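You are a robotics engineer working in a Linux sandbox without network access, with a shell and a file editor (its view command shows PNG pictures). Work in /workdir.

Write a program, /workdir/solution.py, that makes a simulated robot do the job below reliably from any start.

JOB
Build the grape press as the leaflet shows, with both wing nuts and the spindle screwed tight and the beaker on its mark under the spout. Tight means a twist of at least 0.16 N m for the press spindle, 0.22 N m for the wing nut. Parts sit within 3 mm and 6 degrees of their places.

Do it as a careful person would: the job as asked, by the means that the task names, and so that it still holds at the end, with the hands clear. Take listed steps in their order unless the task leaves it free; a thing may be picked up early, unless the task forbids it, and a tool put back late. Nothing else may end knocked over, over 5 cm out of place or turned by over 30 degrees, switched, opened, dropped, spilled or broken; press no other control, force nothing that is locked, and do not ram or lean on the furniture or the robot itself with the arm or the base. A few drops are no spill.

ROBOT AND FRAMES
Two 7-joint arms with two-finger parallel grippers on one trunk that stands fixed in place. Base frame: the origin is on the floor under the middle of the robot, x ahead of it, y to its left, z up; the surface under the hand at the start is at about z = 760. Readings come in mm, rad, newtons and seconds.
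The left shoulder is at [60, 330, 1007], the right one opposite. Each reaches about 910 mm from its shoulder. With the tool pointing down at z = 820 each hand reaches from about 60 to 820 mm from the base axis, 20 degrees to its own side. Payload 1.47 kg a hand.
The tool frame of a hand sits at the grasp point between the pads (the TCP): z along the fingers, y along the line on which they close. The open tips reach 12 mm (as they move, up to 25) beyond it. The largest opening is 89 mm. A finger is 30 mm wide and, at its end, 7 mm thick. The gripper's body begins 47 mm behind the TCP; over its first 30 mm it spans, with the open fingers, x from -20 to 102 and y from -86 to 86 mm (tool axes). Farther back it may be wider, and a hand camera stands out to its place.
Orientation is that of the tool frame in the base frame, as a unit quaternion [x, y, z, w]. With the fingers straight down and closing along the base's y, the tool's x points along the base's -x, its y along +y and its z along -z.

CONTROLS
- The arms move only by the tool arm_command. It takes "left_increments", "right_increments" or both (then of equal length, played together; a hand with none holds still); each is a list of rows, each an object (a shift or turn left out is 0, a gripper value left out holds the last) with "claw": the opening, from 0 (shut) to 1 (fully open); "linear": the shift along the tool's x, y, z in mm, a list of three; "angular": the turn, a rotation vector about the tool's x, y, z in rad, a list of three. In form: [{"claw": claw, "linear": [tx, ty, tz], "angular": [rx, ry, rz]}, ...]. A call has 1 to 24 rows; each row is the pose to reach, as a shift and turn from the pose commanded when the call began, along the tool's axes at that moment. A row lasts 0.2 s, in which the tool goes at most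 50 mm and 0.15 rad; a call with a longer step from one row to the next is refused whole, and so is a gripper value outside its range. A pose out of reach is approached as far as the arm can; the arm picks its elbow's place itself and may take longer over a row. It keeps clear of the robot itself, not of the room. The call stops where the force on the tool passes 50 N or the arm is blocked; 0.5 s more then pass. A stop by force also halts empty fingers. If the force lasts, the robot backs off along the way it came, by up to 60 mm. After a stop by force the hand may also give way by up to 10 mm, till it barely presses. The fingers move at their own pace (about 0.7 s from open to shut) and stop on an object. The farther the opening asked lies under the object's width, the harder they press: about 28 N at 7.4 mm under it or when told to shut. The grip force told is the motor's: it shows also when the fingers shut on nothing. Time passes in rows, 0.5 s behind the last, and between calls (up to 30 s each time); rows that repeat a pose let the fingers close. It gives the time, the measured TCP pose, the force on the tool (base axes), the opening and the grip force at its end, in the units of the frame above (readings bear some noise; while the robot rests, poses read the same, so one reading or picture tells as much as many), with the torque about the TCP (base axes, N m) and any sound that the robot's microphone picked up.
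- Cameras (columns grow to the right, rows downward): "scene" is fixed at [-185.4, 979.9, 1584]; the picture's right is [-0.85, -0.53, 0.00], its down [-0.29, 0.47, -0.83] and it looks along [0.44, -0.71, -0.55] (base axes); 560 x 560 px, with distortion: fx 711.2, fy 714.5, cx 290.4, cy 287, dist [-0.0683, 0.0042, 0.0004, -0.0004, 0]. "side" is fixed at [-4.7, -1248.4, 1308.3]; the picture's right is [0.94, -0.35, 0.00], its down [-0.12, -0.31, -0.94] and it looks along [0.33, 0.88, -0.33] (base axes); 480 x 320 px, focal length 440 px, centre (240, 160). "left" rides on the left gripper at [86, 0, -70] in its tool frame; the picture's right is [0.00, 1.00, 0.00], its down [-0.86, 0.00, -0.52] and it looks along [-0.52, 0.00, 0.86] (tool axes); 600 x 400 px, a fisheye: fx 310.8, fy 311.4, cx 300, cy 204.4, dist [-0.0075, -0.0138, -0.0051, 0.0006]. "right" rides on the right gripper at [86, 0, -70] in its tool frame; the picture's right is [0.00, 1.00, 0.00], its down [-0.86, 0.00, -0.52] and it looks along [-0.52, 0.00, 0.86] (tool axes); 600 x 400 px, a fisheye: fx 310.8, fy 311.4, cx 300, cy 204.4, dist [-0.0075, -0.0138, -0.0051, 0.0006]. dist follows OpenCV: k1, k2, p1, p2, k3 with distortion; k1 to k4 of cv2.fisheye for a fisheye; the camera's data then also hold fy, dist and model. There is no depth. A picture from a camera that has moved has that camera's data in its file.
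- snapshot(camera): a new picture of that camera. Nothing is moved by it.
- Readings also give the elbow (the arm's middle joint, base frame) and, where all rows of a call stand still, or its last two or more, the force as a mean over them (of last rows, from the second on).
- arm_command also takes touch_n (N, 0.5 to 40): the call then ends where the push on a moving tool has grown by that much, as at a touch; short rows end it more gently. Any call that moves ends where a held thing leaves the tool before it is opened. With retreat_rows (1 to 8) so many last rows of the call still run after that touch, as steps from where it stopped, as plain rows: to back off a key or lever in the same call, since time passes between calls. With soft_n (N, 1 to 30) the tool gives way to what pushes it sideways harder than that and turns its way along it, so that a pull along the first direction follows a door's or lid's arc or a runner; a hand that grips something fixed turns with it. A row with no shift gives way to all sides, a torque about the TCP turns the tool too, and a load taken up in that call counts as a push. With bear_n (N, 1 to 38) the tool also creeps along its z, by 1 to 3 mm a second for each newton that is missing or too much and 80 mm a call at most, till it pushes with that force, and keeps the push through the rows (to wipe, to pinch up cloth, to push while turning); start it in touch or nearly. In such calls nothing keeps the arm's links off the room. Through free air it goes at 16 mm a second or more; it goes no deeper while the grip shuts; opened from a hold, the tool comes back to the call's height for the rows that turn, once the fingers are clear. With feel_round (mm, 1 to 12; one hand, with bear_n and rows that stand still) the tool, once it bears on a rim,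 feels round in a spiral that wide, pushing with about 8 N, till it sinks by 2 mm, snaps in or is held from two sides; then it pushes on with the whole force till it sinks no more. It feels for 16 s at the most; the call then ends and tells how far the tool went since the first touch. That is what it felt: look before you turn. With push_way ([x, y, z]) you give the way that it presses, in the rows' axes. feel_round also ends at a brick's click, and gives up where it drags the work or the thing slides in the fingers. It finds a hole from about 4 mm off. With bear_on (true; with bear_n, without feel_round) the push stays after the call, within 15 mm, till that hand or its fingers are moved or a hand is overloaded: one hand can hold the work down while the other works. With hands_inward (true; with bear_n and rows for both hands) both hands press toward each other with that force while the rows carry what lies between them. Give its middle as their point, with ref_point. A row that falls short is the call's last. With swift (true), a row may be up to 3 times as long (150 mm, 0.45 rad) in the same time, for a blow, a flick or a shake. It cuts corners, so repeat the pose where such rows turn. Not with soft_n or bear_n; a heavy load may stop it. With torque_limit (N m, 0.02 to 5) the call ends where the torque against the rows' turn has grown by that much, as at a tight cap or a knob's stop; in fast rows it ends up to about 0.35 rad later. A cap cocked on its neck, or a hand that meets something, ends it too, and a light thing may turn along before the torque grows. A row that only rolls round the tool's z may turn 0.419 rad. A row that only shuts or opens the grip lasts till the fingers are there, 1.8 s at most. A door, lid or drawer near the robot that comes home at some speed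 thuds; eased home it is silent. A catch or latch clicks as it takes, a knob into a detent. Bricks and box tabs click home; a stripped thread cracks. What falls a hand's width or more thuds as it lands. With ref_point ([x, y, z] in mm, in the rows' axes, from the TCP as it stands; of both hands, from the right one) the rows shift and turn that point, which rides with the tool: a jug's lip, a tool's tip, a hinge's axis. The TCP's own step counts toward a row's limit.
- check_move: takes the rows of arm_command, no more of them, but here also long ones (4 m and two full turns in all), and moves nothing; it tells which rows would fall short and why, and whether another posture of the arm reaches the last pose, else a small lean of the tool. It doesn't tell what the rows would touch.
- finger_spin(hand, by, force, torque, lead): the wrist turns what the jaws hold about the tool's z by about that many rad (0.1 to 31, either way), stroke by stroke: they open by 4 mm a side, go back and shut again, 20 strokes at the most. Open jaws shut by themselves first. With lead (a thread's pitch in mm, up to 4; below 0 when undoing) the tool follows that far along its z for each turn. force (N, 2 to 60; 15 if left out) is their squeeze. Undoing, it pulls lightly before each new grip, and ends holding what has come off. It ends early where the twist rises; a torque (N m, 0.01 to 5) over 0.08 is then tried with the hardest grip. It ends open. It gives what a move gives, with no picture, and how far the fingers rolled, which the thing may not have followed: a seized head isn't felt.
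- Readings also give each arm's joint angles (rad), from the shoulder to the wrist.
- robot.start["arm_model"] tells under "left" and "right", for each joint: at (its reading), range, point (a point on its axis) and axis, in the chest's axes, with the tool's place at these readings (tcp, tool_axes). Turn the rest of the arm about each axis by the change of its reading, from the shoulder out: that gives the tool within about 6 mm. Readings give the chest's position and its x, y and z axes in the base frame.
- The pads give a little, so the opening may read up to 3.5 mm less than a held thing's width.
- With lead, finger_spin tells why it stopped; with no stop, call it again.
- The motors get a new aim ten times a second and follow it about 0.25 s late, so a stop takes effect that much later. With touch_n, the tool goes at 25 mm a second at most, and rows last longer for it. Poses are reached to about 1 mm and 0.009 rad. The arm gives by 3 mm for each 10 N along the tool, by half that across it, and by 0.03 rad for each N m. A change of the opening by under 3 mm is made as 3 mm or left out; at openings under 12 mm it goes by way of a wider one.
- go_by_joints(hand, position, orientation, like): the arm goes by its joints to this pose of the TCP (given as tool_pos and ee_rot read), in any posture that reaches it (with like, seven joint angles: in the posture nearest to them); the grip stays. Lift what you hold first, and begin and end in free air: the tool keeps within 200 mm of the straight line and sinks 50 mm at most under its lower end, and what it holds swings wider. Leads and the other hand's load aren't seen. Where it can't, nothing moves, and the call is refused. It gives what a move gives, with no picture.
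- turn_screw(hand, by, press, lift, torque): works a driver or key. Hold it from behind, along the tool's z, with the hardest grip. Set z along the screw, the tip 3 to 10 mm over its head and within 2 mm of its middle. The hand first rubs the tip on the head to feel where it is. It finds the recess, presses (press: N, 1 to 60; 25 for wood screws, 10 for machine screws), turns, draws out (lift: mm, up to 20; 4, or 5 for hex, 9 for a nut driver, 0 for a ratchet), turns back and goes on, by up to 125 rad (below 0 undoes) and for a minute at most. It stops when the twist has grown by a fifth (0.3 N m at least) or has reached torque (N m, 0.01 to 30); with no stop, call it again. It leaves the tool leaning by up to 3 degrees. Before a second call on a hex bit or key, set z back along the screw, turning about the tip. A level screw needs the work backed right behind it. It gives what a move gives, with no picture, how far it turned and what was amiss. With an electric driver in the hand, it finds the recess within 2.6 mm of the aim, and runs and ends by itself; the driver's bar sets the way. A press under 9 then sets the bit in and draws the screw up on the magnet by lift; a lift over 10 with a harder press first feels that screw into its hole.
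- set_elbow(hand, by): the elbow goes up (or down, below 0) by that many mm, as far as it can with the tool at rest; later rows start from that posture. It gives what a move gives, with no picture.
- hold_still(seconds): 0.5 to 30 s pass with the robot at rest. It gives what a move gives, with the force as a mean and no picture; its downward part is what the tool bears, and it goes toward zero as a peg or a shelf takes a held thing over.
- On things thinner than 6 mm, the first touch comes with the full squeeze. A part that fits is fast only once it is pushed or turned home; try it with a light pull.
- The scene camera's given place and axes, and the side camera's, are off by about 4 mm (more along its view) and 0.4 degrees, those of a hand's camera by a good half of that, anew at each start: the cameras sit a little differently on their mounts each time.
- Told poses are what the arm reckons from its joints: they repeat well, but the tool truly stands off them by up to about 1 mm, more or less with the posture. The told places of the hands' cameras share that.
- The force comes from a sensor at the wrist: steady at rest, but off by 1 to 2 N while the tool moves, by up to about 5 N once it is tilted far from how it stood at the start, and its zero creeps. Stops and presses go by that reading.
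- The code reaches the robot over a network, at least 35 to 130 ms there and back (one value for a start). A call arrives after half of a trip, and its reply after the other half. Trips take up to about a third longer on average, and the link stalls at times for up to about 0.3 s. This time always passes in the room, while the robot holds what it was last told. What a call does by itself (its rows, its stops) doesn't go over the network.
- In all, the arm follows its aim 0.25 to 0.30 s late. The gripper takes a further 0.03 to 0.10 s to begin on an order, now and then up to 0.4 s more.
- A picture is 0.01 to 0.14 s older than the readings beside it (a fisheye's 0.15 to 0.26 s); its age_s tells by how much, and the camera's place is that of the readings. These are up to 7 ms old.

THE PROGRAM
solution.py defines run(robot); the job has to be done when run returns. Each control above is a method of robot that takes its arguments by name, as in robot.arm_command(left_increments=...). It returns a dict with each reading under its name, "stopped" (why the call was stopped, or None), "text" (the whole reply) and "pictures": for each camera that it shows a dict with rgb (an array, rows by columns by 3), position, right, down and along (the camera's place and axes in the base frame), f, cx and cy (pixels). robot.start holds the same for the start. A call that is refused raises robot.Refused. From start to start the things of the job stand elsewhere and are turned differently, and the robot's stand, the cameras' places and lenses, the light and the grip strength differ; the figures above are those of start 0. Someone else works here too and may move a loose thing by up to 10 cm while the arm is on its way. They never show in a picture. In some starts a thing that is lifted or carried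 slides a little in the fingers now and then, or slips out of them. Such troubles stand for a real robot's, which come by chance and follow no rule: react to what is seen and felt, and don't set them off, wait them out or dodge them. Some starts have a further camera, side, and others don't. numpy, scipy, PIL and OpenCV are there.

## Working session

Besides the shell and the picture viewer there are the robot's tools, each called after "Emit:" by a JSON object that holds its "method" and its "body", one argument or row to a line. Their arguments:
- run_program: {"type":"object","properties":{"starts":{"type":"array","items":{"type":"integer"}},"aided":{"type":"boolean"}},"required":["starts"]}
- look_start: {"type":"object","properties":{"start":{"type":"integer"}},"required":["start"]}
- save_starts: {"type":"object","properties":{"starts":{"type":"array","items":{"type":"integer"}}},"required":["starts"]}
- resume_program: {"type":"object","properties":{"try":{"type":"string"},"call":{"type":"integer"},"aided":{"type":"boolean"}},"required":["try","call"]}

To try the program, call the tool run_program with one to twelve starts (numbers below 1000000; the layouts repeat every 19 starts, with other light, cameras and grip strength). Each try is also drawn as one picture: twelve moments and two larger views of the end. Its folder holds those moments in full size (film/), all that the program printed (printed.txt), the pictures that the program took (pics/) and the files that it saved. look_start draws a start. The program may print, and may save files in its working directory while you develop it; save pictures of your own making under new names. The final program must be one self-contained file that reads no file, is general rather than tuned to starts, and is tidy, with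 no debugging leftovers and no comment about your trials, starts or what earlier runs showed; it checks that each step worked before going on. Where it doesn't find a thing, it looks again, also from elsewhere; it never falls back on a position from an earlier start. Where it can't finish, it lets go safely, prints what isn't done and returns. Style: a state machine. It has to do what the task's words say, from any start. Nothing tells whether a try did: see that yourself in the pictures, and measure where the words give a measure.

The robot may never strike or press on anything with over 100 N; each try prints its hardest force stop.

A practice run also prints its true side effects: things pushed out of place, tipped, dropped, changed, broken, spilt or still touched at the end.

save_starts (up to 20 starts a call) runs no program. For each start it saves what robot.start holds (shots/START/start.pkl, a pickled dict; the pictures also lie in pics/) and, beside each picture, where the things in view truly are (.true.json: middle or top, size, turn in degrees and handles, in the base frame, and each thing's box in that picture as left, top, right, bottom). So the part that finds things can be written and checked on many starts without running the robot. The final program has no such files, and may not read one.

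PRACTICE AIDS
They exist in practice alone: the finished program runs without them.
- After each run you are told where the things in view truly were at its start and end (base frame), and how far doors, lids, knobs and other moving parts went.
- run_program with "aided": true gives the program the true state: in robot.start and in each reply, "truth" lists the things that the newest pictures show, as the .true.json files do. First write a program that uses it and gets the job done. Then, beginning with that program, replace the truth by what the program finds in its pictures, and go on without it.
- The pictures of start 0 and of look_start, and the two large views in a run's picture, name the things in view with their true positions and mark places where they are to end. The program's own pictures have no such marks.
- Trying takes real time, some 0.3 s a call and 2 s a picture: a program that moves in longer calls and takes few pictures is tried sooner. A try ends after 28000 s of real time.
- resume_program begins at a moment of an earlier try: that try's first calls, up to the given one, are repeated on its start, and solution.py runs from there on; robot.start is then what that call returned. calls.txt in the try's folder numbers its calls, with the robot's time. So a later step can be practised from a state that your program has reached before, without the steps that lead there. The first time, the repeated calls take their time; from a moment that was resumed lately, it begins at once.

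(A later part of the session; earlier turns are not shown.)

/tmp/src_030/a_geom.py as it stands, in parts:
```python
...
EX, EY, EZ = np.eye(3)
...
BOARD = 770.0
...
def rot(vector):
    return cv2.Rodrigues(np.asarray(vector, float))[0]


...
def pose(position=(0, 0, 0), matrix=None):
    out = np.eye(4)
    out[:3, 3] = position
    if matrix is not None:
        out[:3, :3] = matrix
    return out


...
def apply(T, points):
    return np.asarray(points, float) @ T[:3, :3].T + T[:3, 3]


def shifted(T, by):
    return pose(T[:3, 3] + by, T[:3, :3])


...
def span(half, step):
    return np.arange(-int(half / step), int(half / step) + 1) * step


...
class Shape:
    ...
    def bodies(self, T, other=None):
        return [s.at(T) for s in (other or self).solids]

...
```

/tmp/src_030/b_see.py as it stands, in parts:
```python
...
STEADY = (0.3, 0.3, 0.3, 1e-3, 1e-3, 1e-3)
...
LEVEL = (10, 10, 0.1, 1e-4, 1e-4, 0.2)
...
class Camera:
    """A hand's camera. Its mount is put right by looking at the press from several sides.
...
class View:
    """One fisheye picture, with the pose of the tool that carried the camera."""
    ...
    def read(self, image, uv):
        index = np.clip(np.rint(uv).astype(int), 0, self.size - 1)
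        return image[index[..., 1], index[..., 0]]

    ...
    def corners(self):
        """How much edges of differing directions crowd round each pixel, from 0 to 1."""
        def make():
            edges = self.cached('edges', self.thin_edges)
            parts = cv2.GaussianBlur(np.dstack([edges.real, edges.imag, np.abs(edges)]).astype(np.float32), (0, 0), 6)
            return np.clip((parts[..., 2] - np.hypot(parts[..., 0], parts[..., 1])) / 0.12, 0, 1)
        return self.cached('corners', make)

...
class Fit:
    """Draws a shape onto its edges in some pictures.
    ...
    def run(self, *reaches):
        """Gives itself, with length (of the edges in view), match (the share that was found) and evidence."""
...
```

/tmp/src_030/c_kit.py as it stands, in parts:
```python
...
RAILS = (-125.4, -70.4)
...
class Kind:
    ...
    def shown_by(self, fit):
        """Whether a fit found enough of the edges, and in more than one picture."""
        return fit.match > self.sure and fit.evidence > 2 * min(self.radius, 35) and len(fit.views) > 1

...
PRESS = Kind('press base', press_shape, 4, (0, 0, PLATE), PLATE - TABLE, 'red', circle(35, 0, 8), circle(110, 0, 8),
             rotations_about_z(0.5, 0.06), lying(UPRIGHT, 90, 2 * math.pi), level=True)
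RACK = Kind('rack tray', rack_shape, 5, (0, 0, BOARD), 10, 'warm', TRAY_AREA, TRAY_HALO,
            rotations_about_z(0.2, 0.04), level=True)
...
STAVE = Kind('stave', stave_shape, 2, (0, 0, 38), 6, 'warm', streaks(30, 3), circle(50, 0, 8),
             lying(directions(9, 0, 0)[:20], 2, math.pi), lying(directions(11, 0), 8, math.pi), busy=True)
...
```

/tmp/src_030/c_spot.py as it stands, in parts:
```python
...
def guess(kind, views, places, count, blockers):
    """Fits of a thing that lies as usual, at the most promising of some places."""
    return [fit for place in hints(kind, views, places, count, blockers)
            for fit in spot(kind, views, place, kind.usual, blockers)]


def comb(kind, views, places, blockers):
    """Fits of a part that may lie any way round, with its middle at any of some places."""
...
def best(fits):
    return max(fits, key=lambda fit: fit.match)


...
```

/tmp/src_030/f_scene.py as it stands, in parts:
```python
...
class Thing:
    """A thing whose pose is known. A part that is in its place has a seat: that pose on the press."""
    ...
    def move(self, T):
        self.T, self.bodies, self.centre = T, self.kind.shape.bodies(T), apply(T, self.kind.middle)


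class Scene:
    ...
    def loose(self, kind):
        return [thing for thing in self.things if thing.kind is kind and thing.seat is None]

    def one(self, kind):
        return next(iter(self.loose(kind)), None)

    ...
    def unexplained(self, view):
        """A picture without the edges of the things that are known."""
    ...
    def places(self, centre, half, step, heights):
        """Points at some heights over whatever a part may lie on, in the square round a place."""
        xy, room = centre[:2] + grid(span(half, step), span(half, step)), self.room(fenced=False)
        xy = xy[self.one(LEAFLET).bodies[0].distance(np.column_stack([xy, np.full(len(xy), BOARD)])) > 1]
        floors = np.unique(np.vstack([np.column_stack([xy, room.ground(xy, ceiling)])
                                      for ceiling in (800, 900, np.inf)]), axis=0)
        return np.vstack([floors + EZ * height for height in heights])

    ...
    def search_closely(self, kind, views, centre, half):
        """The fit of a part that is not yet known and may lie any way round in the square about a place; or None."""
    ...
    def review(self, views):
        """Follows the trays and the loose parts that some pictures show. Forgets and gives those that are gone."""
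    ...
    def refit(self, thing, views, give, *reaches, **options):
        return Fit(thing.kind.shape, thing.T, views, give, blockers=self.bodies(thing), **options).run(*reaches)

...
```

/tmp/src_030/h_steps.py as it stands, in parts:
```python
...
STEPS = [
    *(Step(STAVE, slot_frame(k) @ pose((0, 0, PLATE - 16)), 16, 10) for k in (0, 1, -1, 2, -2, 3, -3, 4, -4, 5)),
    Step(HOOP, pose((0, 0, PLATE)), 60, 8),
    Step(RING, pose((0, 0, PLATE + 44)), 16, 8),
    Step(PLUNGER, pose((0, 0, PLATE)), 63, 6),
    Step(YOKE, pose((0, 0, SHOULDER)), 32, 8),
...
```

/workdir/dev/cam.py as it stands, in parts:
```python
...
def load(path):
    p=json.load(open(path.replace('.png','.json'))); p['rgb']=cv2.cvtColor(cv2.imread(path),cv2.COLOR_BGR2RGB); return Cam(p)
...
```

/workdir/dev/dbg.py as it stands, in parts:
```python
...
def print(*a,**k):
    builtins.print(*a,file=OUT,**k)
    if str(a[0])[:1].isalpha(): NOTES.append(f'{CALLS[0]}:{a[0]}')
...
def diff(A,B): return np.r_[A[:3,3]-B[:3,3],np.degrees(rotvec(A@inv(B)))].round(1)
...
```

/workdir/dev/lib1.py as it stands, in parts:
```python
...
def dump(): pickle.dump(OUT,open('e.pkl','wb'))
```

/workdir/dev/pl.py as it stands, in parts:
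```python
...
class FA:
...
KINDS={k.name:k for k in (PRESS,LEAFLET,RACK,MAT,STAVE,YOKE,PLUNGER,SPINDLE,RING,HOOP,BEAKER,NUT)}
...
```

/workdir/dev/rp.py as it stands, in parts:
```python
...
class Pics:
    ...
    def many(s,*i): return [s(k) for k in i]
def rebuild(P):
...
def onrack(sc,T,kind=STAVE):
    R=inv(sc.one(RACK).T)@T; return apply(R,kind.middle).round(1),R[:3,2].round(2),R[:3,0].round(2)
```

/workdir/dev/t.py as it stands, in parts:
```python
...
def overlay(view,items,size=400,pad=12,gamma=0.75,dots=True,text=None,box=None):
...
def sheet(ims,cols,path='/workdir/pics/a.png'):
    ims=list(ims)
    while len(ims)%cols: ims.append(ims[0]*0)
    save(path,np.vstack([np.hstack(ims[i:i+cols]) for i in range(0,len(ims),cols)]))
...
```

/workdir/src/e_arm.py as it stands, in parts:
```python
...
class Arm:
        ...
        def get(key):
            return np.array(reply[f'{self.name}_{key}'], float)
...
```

View /workdir/pics/a.png

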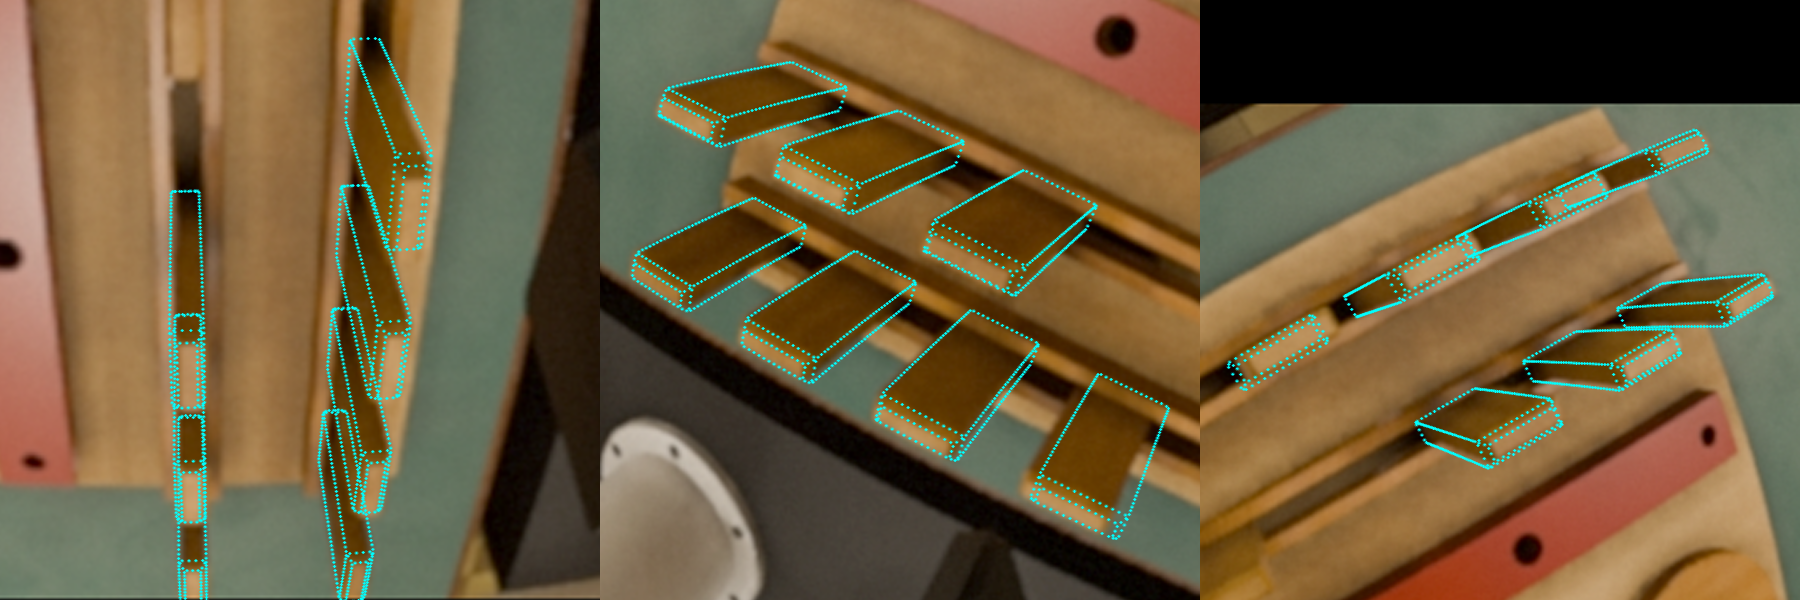

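```bash
cd /workdir; cat > /tmp/r2.py <<'EOF'
exec(open('/workdir/dev/rp.py').read())
P=Pics('030_start127'); arms,sc=rebuild(P)
rack=sc.one(RACK).T; pr=sc.one(PRESS).T
for k,t in enumerate(sc.loose(STAVE)):
    if k<9: t.seat=STEPS[k].seat; t.move(pr@t.seat)
    else: sc.things.remove(t)
pickle.dump(([(t.kind.name,t.T,t.seat) for t in sc.things],{k:c.mount for k,c in P.cams.items()}),open('/tmp/s127.pkl','wb'))
true=rack@pose((RAILS[0],-76,784),rot(EX*math.pi/2)@rot(EZ*0))@pose((0,0,-38))
ims=[]
for idx in ((67,68,69),(70,71,72),(73,74,75),(76,77,78),(79,80,81),(82,83,84)):
    v=P.many(*idx); sc.review(v); t0=time.time()
    f=sc.search_closely(STAVE,v,apply(rack,(0,0,BOARD)) if idx[0]==67 else apply(rack,(-100,-40,BOARD)),140)
    print(idx,f and (round(f.match,2),round(f.evidence),onrack(sc,f.T)),round(time.time()-t0))
    u=[sc.unexplained(x) for x in v]
    for vs in (v,u):
        g=best(Fit(STAVE.shape,shifted(true,rack[:3,1]*d),vs,blockers=sc.bodies()).run(4,3,2) for d in range(-12,13,4)); print('    true',round(g.match,2),round(g.evidence),round(g.length),onrack(sc,g.T))
    if idx[0] in (67,73): ims+=[overlay(x,[(STAVE.shape,g.T)]+([(STAVE.shape,f.T)] if f else []),500) for x in v]
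sheet(ims,3)
EOF
OPENBLAS_NUM_THREADS=1 timeout -s INT 550 python3 /tmp/r2.py
```

```text
(67, 68, 69) None 19
    true 0.56 118 716 (array([-126.8,  -62.5,  785. ]), array([-0., -1.,  0.]), array([ 1.  , -0.  , -0.09]))
    true 0.43 20 498 (array([-126.7,  -62. ,  785.2]), array([ 0., -1.,  0.]), array([ 1.  ,  0.  , -0.09]))
(70, 71, 72) None 16
    true 0.51 75 660 (array([-127.2,  -62. ,  785.6]), array([-0.  , -1.  ,  0.04]), array([ 1.  , -0.  , -0.06]))
    true 0.26 -35 262 (array([-124.5,  -63.9,  783.7]), array([ 0.01, -1.  ,  0.06]), array([0.99, 0.02, 0.1 ]))
(73, 74, 75) None 16
    true 0.48 53 633 (array([-126.2,  -61.7,  783.7]), array([-0.01, -1.  , -0.01]), array([ 1.  , -0.01,  0.03]))
    true 0.28 -30 267 (array([-126.3,  -63.5,  783.2]), array([ 0.01, -1.  ,  0.05]), array([1.  , 0.01, 0.03]))
(76, 77, 78) None 16
    true 0.49 57 616 (array([-127.2,  -61.3,  783.6]), array([-0.01, -1.  , -0.01]), array([ 1.  , -0.01, -0.03]))
    true 0.35 -13 326 (array([-127.3,  -62. ,  783.4]), array([ 0.01, -1.  ,  0.07]), array([ 1.  ,  0.  , -0.03]))
(79, 80, 81) None 17
    true 0.53 91 646 (array([-126.3,  -61.1,  784.9]), array([-0.01, -1.  , -0.  ]), array([ 1.  , -0.01,  0.  ]))
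    true 0.24 -61 399 (array([-124.2,  -65. ,  789.6]), array([ 0.07, -0.99,  0.15]), array([ 1.  ,  0.07, -0.03]))
(82, 83, 84) None 19
    true 0.49 64 652 (array([-126.4,  -61.3,  783. ]), array([-0.02, -1.  , -0.01]), array([ 1.  , -0.02,  0.03]))
    true 0.42 10 314 (array([-125.5,  -62.3,  783.1]), array([ 0.01, -1.  ,  0.06]), array([1.  , 0.02, 0.07]))
```

View /workdir/pics/a.png

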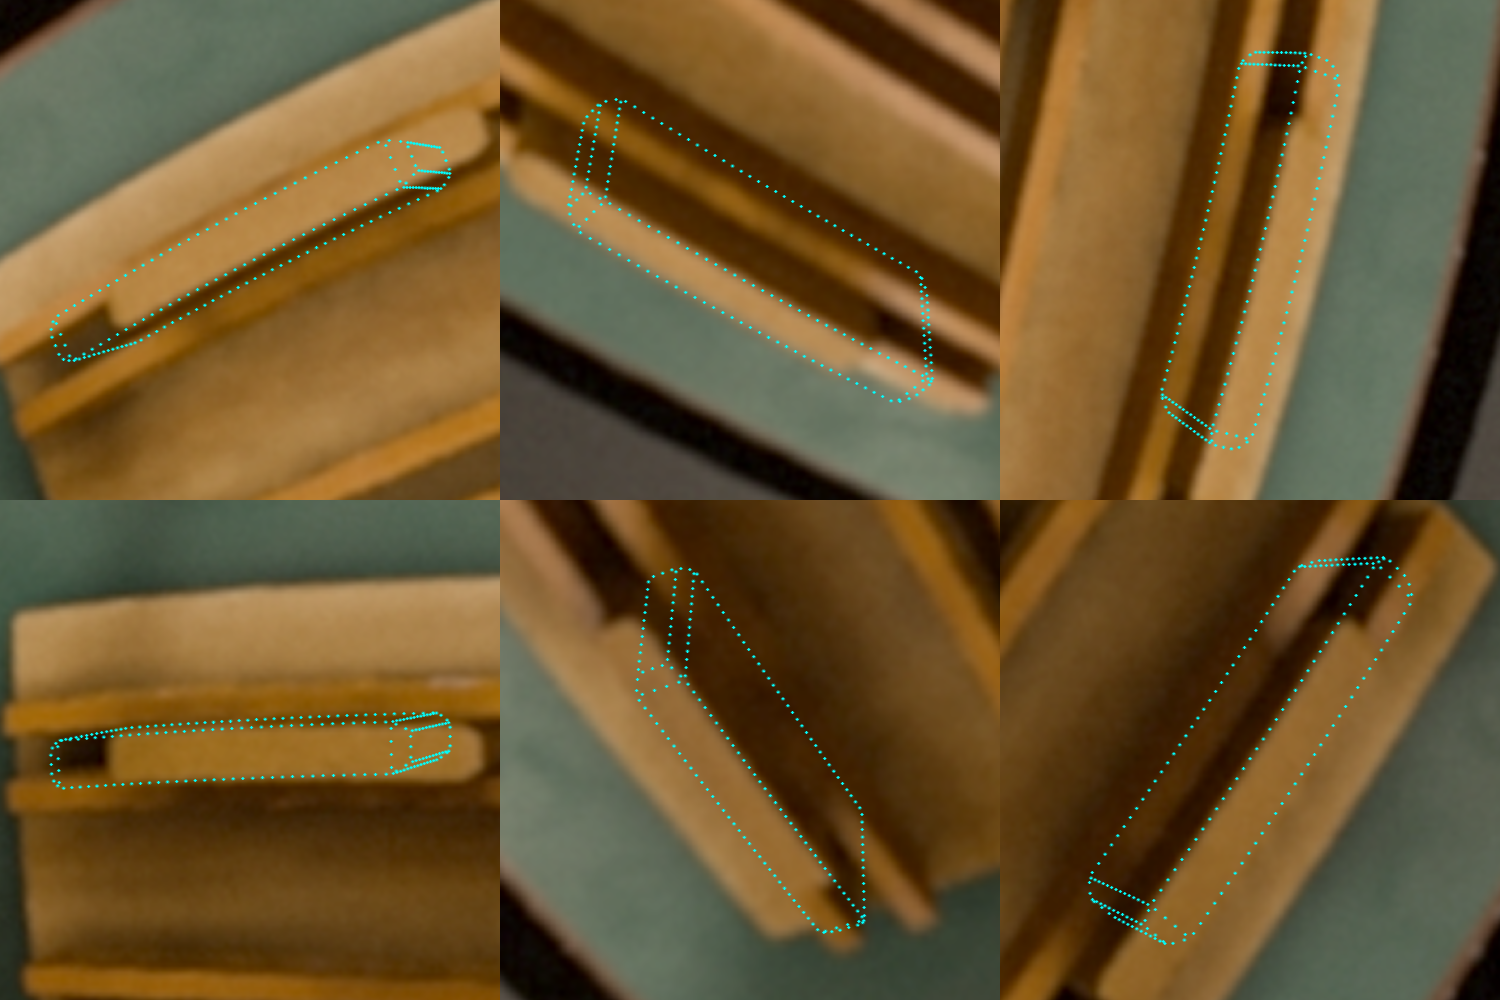

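```bash
cd /workdir; cat > /tmp/r3.py <<'EOF'
import cv2,glob,numpy as np,os
run='/workdir/runs/030_start127/pics/'
def crop(n,box):
    im=cv2.imread(run+n+'_right.png'); im=(255*(im/255.)**0.7).astype(np.uint8); x,y,w=box
    return cv2.resize(im[y:y+w*2//3,x:x+w],(600,400),interpolation=cv2.INTER_CUBIC)
ims=[crop('179',(220,150,180)),crop('282',(220,150,180)),crop('161',(230,160,150)),crop('557',(450,150,150)),crop('572',(390,150,150)),crop('500',(90,85,135))]
cv2.imwrite('/workdir/pics/a.png',np.vstack([np.hstack(ims[:3]),np.hstack(ims[3:])]))
EOF
python3 /tmp/r3.py; python3 -c "
import json
d=json.load(open('/workdir/shots/0/pics/000_scene.true.json'))
d=d if isinstance(d,list) else d.get('things',d)
for t in d:
    if any(k in t['name'] for k in ('stave','yoke','hoop')): print(t)
" | sed -n '1,3p;11,13p'; grep -n -i "chamfer" -r dev/*.py | head
```

```text
{'name': 'oak stave', 'centre': [278.0, 374.0, 808.0], 'size': [28.0, 9.0, 76.0], 'yaw': -90.0, 'tilt': 0, 'foot_top_z': [770.0, 846.0], 'box': [230, 415, 247, 461]}
{'name': 'oak stave', 'centre': [278.0, 322.0, 808.0], 'size': [28.0, 9.0, 76.0], 'yaw': -90.0, 'tilt': 0, 'foot_top_z': [770.0, 846.0], 'box': [250, 396, 266, 439]}
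{'name': 'oak stave', 'centre': [278.0, 270.0, 808.0], 'size': [28.0, 9.0, 76.0], 'yaw': -90.0, 'tilt': 0, 'foot_top_z': [770.0, 846.0], 'box': [268, 376, 283, 420]}
{'name': 'press yoke', 'centre': [393.0, 270.0, 779.0], 'size': [228.0, 30.0, 18.0], 'yaw': -90.0, 'tilt': 0, 'foot_top_z': [770.0, 788.0], 'box': [169, 345, 263, 435]}
{'name': 'lower hoop', 'centre': [325.0, -272.0, 778.0], 'size': [176.0, 134.0, 16.0], 'yaw': -90.0, 'tilt': 0, 'foot_top_z': [770.0, 786.0], 'box': [361, 239, 409, 279]}
```

View /workdir/pics/a.png

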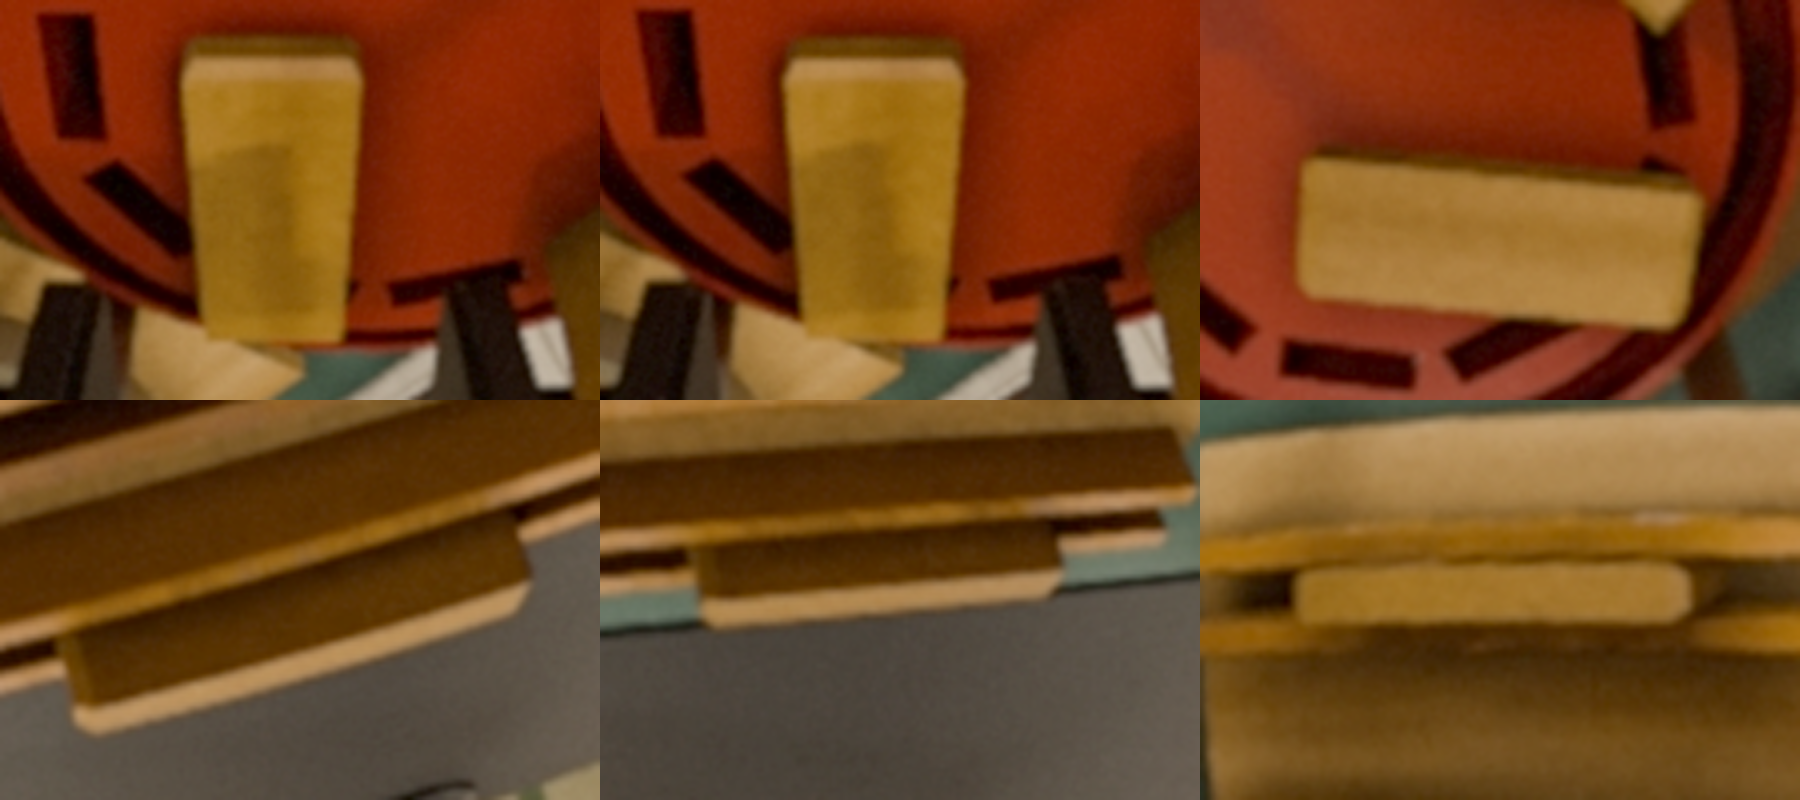

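```bash
cd /workdir; cat > /tmp/r2.py <<'EOF'
exec(open('/workdir/dev/rp.py').read())
def load():
    P=Pics('030_start127'); th,m=pickle.load(open('/tmp/s127.pkl','rb'))
    for k in m: P.cams[k].mount=m[k]
    st=pickle.load(open(f'/workdir/shots/{P.start%19}/start.pkl','rb')); arms=[FA(st,'right'),FA(st,'left')]
    sc=Scene([a.chain.shoulder for a in arms]); sc.things=[Thing(KINDS[n],T) for n,T,_ in th]
    for t,(_,_,seat) in zip(sc.things,th): t.seat=seat
    return P,arms,sc
EOF
cat > /tmp/r4.py <<'EOF'
exec(open('/tmp/r2.py').read())
P,arms,sc=load()
for idx in ((67,68,69),(70,71,72),(73,74,75),(76,77,78),(79,80,81),(82,83,84)):
    v=P.many(*idx); sc.review(v); rack=sc.one(RACK).T
    f=sc.refit(sc.one(RACK),v,LEVEL,5,4,3,2); print(idx,'rack',round(f.match,2),diff(f.T,rack).round(1))
    u=[sc.unexplained(x) for x in v]
    for vs in (v,u):
        r=[]
        for x in RAILS:
            for y in span(100,5):
                T=rack@pose((x,y,784),rot(EX*math.pi/2))@pose((0,0,-38))
                g=Fit(STAVE.shape,T,vs,(1,3,0.5,.01,.01,.01),blockers=sc.bodies()).run(3,2,2); r.append((round(g.match,2),round(g.evidence),x,y))
        r.sort(reverse=True); print('   ',r[:2],[a for a in r if abs(a[3]+51)>12 or a[2]>-100][:2],[a for a in r if a[2]>-100][:1])
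    # what does the search give
    views=u; blockers=sc.bodies(); kind=STAVE; centre=apply(rack,(-100,-40,BOARD))
    heights=np.arange(4.5,51,5*kind.coarse)
    fits=guess(kind,views,sc.places(centre,140,5,[kind.height]),5,blockers)+comb(kind,views,sc.places(centre,140,2.8*kind.coarse,heights),blockers)
    for f in sorted(fits,key=lambda f:-f.evidence)[:3]: print('      ',round(f.match,2),round(f.evidence),onrack(sc,f.T))
EOF
OPENBLAS_NUM_THREADS=1 timeout -s INT 550 python3 /tmp/r4.py
```

```text
(67, 68, 69) rack 0.86 [-0.8  1.6 -0.2 -0.   0.  -0.3]
    [(0.68, 181, -125.4, -50), (0.63, 153, -125.4, -45)] [(0.6, 77, -125.4, 85), (0.6, 73, -125.4, 75)] [(0.51, 67, -70.4, 70)]
    [(0.62, 116, -125.4, -50), (0.55, 77, -125.4, -45)] [(0.41, 7, -125.4, -35), (0.4, 1, -125.4, -65)] [(0.31, -18, -70.4, -80)]
       0.48 70 (array([-217.7, -169.1,  755.3]), array([0.01, 1.  , 0.  ]), array([-0.61,  0.  ,  0.8 ]))
       0.48 69 (array([-217.6, -156.3,  755.3]), array([ 0.01,  1.  , -0.  ]), array([-0.6 ,  0.01,  0.8 ]))
       0.46 55 (array([-218.8, -172.7,  755.1]), array([-0.01,  1.  , -0.02]), array([-0.56,  0.01,  0.83]))
(70, 71, 72) rack 0.87 [-1.1  1.3 -0.1 -0.   0.  -0.3]
    [(0.62, 150, -125.4, -50), (0.61, 138, -70.4, -70)] [(0.61, 138, -70.4, -70), (0.6, 128, -70.4, -65)] [(0.61, 138, -70.4, -70)]
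    [(0.51, 47, -125.4, -50), (0.45, 21, -70.4, -55)] [(0.45, 21, -70.4, -55), (0.45, 20, -70.4, -65)] [(0.45, 21, -70.4, -55)]
       0.5 58 (array([-194.9, -103. ,  782.2]), array([ 0.01, -1.  ,  0.03]), array([-0.85,  0.  ,  0.52]))
       0.69 57 (array([  30.8, -182.6,  764.8]), array([ 1.  , -0.02, -0.01]), array([ 0.  , -0.23,  0.97]))
       0.45 53 (array([-219.6,   95.7,  753.7]), array([0.01, 1.  , 0.01]), array([-0.55, -0.  ,  0.84]))
(73, 74, 75) rack 0.87 [-1.   1.1 -0.2 -0.   0.  -0.3]
    [(0.66, 169, -125.4, -50), (0.65, 161, -125.4, -55)] [(0.58, 115, -70.4, 85), (0.58, 112, -70.4, 35)] [(0.58, 115, -70.4, 85)]
    [(0.53, 46, -125.4, -50), (0.47, 28, -125.4, -55)] [(0.35, -19, -70.4, -55), (0.32, -27, -70.4, -60)] [(0.35, -19, -70.4, -55)]
       0.52 91 (array([-202.4,   98.1,  775.7]), array([0., 1., 0.]), array([-0.61,  0.  ,  0.79]))
       0.48 56 (array([-210.6,   98.7,  763.5]), array([0.01, 1.  , 0.02]), array([-0.92,  0.  ,  0.39]))
       0.45 38 (array([-207.8,   85.9,  773.2]), array([-0.,  1., -0.]), array([-1.  , -0.  ,  0.07]))
(76, 77, 78) rack 0.87 [-0.9  0.9 -0.2 -0.   0.  -0.3]
    [(0.7, 190, -125.4, -50), (0.68, 178, -125.4, -55)] [(0.59, 94, -70.4, -50), (0.58, 98, -70.4, -40)] [(0.59, 94, -70.4, -50)]
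    [(0.62, 84, -125.4, -50), (0.55, 59, -125.4, -55)] [(0.37, -10, -125.4, -35), (0.33, -23, -125.4, -30)] [(0.23, -28, -70.4, -100)]
       0.42 22 (array([-209. ,   80.7,  770.2]), array([0., 1., 0.]), array([-0.76, -0.  ,  0.65]))
       0.42 21 (array([-209. ,   80.9,  770.3]), array([-0., -1., -0.]), array([-0.76, -0.  ,  0.65]))
       0.41 8 (array([-204.9,    7. ,  777.9]), array([-0.01,  1.  , -0.03]), array([ 1.  ,  0.01, -0.06]))
(79, 80, 81) rack 0.88 [-1.   1.3 -0.2 -0.   0.  -0.3]
    [(0.69, 192, -125.4, -50), (0.64, 149, -70.4, 30)] [(0.64, 149, -70.4, 30), (0.64, 146, -70.4, 0)] [(0.64, 149, -70.4, 30)]
    [(0.51, 36, -125.4, -50), (0.45, 27, -70.4, -5)] [(0.45, 27, -70.4, -5), (0.45, 22, -70.4, -75)] [(0.45, 27, -70.4, -5)]
       0.46 46 (array([-188.2,   21.1,  797. ]), array([-0., -1., -0.]), array([-0.92,  0.  ,  0.39]))
       0.44 36 (array([-188.4,   20.2,  796.4]), array([-0., -1., -0.]), array([-0.92,  0.  ,  0.39]))
       0.41 9 (array([-188.5,   20.7,  795.9]), array([0.01, 1.  , 0.  ]), array([-0.92,  0.  ,  0.39]))
(82, 83, 84) rack 0.86 [-0.9  0.9 -0.2 -0.   0.  -0.3]
    [(0.7, 193, -125.4, -50), (0.68, 179, -125.4, -55)] [(0.58, 130, -70.4, 70), (0.57, 121, -70.4, 85)] [(0.58, 130, -70.4, 70)]
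    [(0.61, 88, -125.4, -50), (0.58, 75, -125.4, -55)] [(0.4, 2, -125.4, 25), (0.4, 2, -125.4, -5)] [(0.27, -37, -70.4, 80)]
       0.47 65 (array([-193.2,   13.3,  792.8]), array([ 0.01,  1.  , -0.  ]), array([-0.95,  0.01,  0.3 ]))
       0.47 64 (array([-193.3,  -20.6,  792.7]), array([ 0.01, -1.  ,  0.02]), array([-0.95, -0.  ,  0.3 ]))
       0.46 55 (array([-192.6,   56.7,  793.2]), array([0.02, 1.  , 0.02]), array([-0.96,  0.01,  0.28]))
```

```bash
cd /workdir; ls -la runs/*/log.pkl | awk '{print $5/1e6, $9}' | sed 's/runs.//; s/.log.pkl//' | awk '{printf "%s(%.0f) ",$2,$1}'; echo; grep -c "\] find$" runs/02*/log.txt runs/02*/log.txt 2>/dev/null | head -0; for r in runs/02[0-9]*; do n=$(grep -c "\] find " $r/log.txt 2>/dev/null); g=$(grep -c "gone " $r/log.txt 2>/dev/null); echo -n "$(basename $r):$n/$g "; done; df -h /workdir | tail -1
```

```text
008_start0(8) 009_start0(10) 010_start0(13) 011_start15(11) 012_start15(1) 013_start15(0) 014_start15(2) 015_start0(1) 016_start0(9) 017_start0(36) 017_start15(25) 017_start2(34) 018_start15(23) 019_start15(16) 020_start15(9) 021_start19(36) 021_start20(31) 021_start21(41) 021_start22(35) 021_start23(33) 021_start24(37) 021_start25(44) 021_start26(40) 021_start27(37) 021_start28(32) 021_start29(38) 021_start30(34) 022_start23(2) 023_start31(38) 023_start32(33) 023_start33(31) 023_start34(31) 023_start35(34) 023_start36(37) 023_start37(37) 023_start43(37) 023_start45(47) 023_start46(35) 023_start48(35) 023_start58(37) 024_start59(205) 024_start61(264) 024_start62(192) 024_start63(43) 024_start64(129) 024_start68(208) 025_start70(34) 025_start71(44) 025_start72(41) 025_start73(25) 025_start74(38) 025_start75(43) 025_start76(43) 025_start77(36) 025_start78(44) 025_start79(47) 026_start70(71) 026_start80(70) 026_start81(62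) 026_start82(64) 026_start83(62) 026_start84(81) 026_start85(136) 026_start86(85) 026_start87(90) 026_start88(87) 027_start100(34) 027_start101(39) 027_start102(44) 027_start103(39) 027_start104(44) 027_start105(37) 027_start106(45) 027_start95(47) 027_start96(52) 027_start97(106) 027_start98(40) 027_start99(36) 028_start107(51) 028_start108(227) 028_start109(38) 028_start110(32) 028_start111(33) 028_start112(38) 028_start113(35) 028_start114(42) 028_start115(37) 028_start116(35) 028_start117(34) 028_start118(31) 029_start108(43) 
020_start15:/ 021_start19:5/0 021_start20:1/0 021_start21:8/0 021_start22:2/0 021_start23:2/0 021_start24:5/0 021_start25:5/0 021_start26:7/0 021_start27:4/0 021_start28:1/0 021_start29:5/0 021_start30:3/0 022_start23:0/0 023_start31:5/0 023_start32:1/0 023_start33:2/0 023_start34:1/0 023_start35:2/0 023_start36:10/0 023_start37:3/0 023_start43:4/0 023_start45:15/0 023_start46:4/0 023_start48:4/0 023_start58:2/0 024_start59:49/0 024_start60:6/0 024_start61:33/0 024_start62:19/0 024_start63:9/0 024_start64:30/0 024_start65:3/0 024_start66:11/0 024_start67:18/0 024_start68:39/0 025_start70:0/0 025_start71:0/0 025_start72:0/0 025_start73:0/0 025_start74:0/0 025_start75:1/0 025_start76:0/0 025_start77:0/0 025_start78:0/0 025_start79:0/0 026_start70:19/1 026_start80:18/0 026_start81:14/4 026_start82:19/0 026_start83:18/0 026_start84:23/2 026_start85:21/2 026_start86:24/1 026_start87:24/1 026_start88:14/0 027_start100:1/0 027_start101:3/0 027_start102:6/1 027_start103:3/1 027_start104:6/1 027_start105:3/1 027_start106:10/0 027_start95:6/1 027_start96:7/0 027_start97:10/0 027_start98:3/0 027_start99:2/0 028_start107:8/1 028_start108:76/0 028_start109:2/0 028_start110:1/0 028_start111:1/1 028_start112:2/1 028_start113:3/0 028_start114:5/1 028_start115:3/0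 028_start116:3/0 028_start117:3/0 028_start118:2/0 029_start108:18/1 /dev/vda        252G   12G   70G  15% /
```

```bash
cd /workdir; grep -A1 "gone " runs/02[6-9]*/log.txt | grep -v "^--" | cut -c6-170 | head -70
cat > /tmp/c1.py <<'EOF'
exec(open('/workdir/dev/pl.py').read())
rows=[]
for run in sorted(os.path.basename(d) for d in glob.glob('/workdir/runs/02[678]_*')):
    if run=='028_start108': continue
    D=pickle.load(open(f'/workdir/runs/{run}/log.pkl','rb')); cams={}
    def view(n):
        v=D['views'][n]; c=cams.setdefault(v['cam'],Camera(STEADY)); c.mount=v['mount']; p=dict(v['picture']); p['rgb']=cv2.imdecode(p['rgb'],1)
        return View(p,c,v['tool'],v['gap'])
    finds=sorted(c for c,d in D['ck'].items() if d['state']=='find'); allck=sorted(D['ck'])
    for tag,name,ns,T0,T in D['fits']:
        if tag!='rec' or len(ns)<2: continue
        call=D['views'][ns[0]]['call']; c=max(k for k in allck if k<=call)
        if c not in finds: continue
        d=D['ck'][c]; sc=Scene([np.array([60,330,1007]),np.array([60,-330,1007])]); sc.things=[Thing(KINDS[n],X) for i,(n,X,_) in enumerate(d['things']) if i!=d['thing']]
        kind=KINDS[name]; V=[view(n) for n in ns]; f=Fit(kind.shape,T,V,(1,1,1,.02,.02,.02),blockers=sc.bodies()).run(2)
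        if not kind.shown_by(f): continue
        u=Fit(kind.shape,f.T,[sc.unexplained(v) for v in V],(1,1,1,.02,.02,.02),blockers=sc.bodies()).run(2)
        tr=[t for n in ns for t in D['views'][n]['truth'] or [] if t['name'].split()[-1]==name.split()[-1]]
        box=apply(T,(kind.corners.min(0)+kind.corners.max(0))/2)
        off=min([math.dist(t['centre'],box) for t in tr],default=-1)
        print(run[4:],call,name,'raw %.2f un %.2f e%.0f off %.0f'%(f.match,u.match,u.evidence,off),flush=True)
EOF
OPENBLAS_NUM_THREADS=1 timeout -s INT 560 python3 /tmp/c1.py > /tmp/c1.txt; wc -l /tmp/c1.txt; awk '{for(i=1;i<=NF;i++) if($i=="un") print $(i+1),$0}' /tmp/c1.txt | sort -n | head -30 | cut -d' ' -f2-; echo; awk '$NF>6' /tmp/c1.txt
```

```text
026_start70/log.txt:    gone wing nut [ 418. -556.  769.]
026_start70/log.txt-    closely wing nut v[95, 96, 97] 6.7s None
026_start81/log.txt:    gone stave [386. 290. 808.]
026_start81/log.txt:    gone stave [441. 287. 808.]
026_start81/log.txt-    closely stave v[49, 50, 51] 11.0s (0.73, 165, array([381.2, 289.5, 808.1]), array([ 0.03, -0.02,  1.  ]))
026_start81/log.txt:    gone stave [378. 288. 808.]
026_start81/log.txt:    gone stave [434. 285. 808.]
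026_start81/log.txt-    tray moved [-2.1  0.5 -0.  -0.   0.   0.7]
026_start84/log.txt:    gone spindle [597. -14. 796.]
026_start84/log.txt-    closely spindle v[43, 44, 45] 8.3s (0.68, 167, array([592.5, -14.3, 795.3]), array([ 0.11, -0.99,  0.13]))
026_start84/log.txt:    gone beaker [ 588. -561.  790.]
026_start84/log.txt-    closely beaker v[97, 98, 99] 4.0s (0.88, 606, array([ 526. , -548.5,  789.7]), array([ 0., -0.,  1.]))
026_start85/log.txt:    gone spindle [496. 114. 796.]
026_start85/log.txt-    closely spindle v[29, 30, 31] 8.9s (0.66, 163, array([494. , 110.2, 794.6]), array([ 0.74, -0.57,  0.35]))
026_start85/log.txt:    gone wing nut [ 345. -472.  780.]
026_start85/log.txt-    closely wing nut v[82, 83, 84] 6.1s None
026_start86/log.txt:    gone wing nut [ 393. -538.  780.]
026_start86/log.txt-    closely wing nut v[27, 28, 29] 1.4s None
026_start87/log.txt:    gone wing nut [ 383. -576.  768.]
026_start87/log.txt-    closely wing nut v[55, 56, 57] 5.9s None
027_start102/log.txt:    gone spindle [533. 175. 796.]
027_start102/log.txt-    closely spindle v[101, 102, 103] 6.9s (0.73, 184, array([552.7, 156.8, 794.6]), array([-0.66, -0.66,  0.35]))
027_start103/log.txt:    gone spindle [597. -14. 796.]
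027_start103/log.txt-    closely spindle v[81, 82, 83] 6.6s (0.78, 224, array([592.6, -14.4, 795.2]), array([ 0.13, -0.98,  0.12]))
027_start104/log.txt:    gone spindle [496. 114. 796.]
027_start104/log.txt-    closely spindle v[36, 37, 38] 4.5s None
027_start105/log.txt:    gone beaker [ 476. -550.  790.]
027_start105/log.txt-    closely beaker v[75, 76, 77] 3.2s (0.66, 142, array([ 452.5, -486.4,  787.8]), array([-0.,  0.,  1.]))
027_start95/log.txt:    gone spindle [551. 238. 797.]
027_start95/log.txt-    closely spindle v[72, 73, 74] 5.4s (0.68, 93, array([542.3, 242.1, 794.9]), array([0.18, 0.92, 0.35]))
028_start107/log.txt:    gone stave [433.  70. 808.]
028_start107/log.txt-    closely stave v[32, 33, 34] 4.4s None
028_start111/log.txt:    gone spindle [502. 162. 796.]
028_start111/log.txt-    closely spindle v[67, 68, 69] 7.3s (0.75, 215, array([491.4, 155.5, 796.8]), array([ 0.43, -0.83,  0.37]))
028_start112/log.txt:    gone wing nut [ 410. -484.  780.]
028_start112/log.txt-    closely wing nut v[52, 53, 54] 9.9s (0.72, 195, array([ 405.9, -486.3,  777.5]), array([ 0.45, -0.89, -0.07]))
028_start114/log.txt:    gone wing nut [ 377. -443.  778.]
028_start114/log.txt-    closely wing nut v[63, 64, 65] 10.3s (0.79, 238, array([ 424. , -465.2,  768.5]), array([ 0.01, -1.  , -0.07]))
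029_start108/log.txt:    gone wing nut [ 418. -556.  769.]
029_start108/log.txt-    closely wing nut v[20, 21, 22] 5.6s None
245 /tmp/c1.txt
start81 307 stave raw 0.56 un 0.55 e86 off 98
start85 269 stave raw 0.60 un 0.55 e78 off 0
start96 418 wing nut raw 0.52 un 0.55 e93 off -1
start85 1116 spindle raw 0.56 un 0.56 e102 off -1
start85 1125 spindle raw 0.57 un 0.56 e94 off -1
start86 157 stave raw 0.59 un 0.60 e115 off 1
start87 512 lower hoop raw 0.62 un 0.60 e215 off 0
start95 654 wing nut raw 0.62 un 0.61 e122 off -1
start85 327 stave raw 0.66 un 0.62 e82 off 2
start85 557 stave raw 0.64 un 0.62 e102 off 0
start85 765 wing nut raw 0.60 un 0.62 e131 off -1
start87 1075 spindle raw 0.64 un 0.63 e148 off -1
start95 495 wing nut raw 0.64 un 0.63 e138 off -1
start115 416 wing nut raw 0.62 un 0.64 e141 off -1
start70 610 lower hoop raw 0.64 un 0.64 e910 off 2
start70 694 plunger raw 0.67 un 0.64 e244 off 2
start85 950 wing nut raw 0.63 un 0.64 e146 off -1
start85 983 wing nut raw 0.64 un 0.64 e146 off -1
start86 892 wing nut raw 0.63 un 0.64 e131 off -1
start102 631 wing nut raw 0.64 un 0.65 e135 off -1
start70 1143 spindle raw 0.65 un 0.65 e152 off -1
start86 850 wing nut raw 0.65 un 0.65 e150 off -1
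start95 622 wing nut raw 0.65 un 0.65 e153 off -1
start70 141 stave raw 0.66 un 0.66 e144 off 1
start70 526 stave raw 0.67 un 0.66 e146 off 1
start82 1161 spindle raw 0.67 un 0.66 e156 off -1
start85 369 stave raw 0.64 un 0.66 e238 off 0
start85 796 wing nut raw 0.66 un 0.66 e148 off -1
start95 433 wing nut raw 0.67 un 0.66 e159 off -1
start102 459 wing nut raw 0.66 un 0.67 e161 off -1

start81 307 stave raw 0.56 un 0.55 e86 off 98
```

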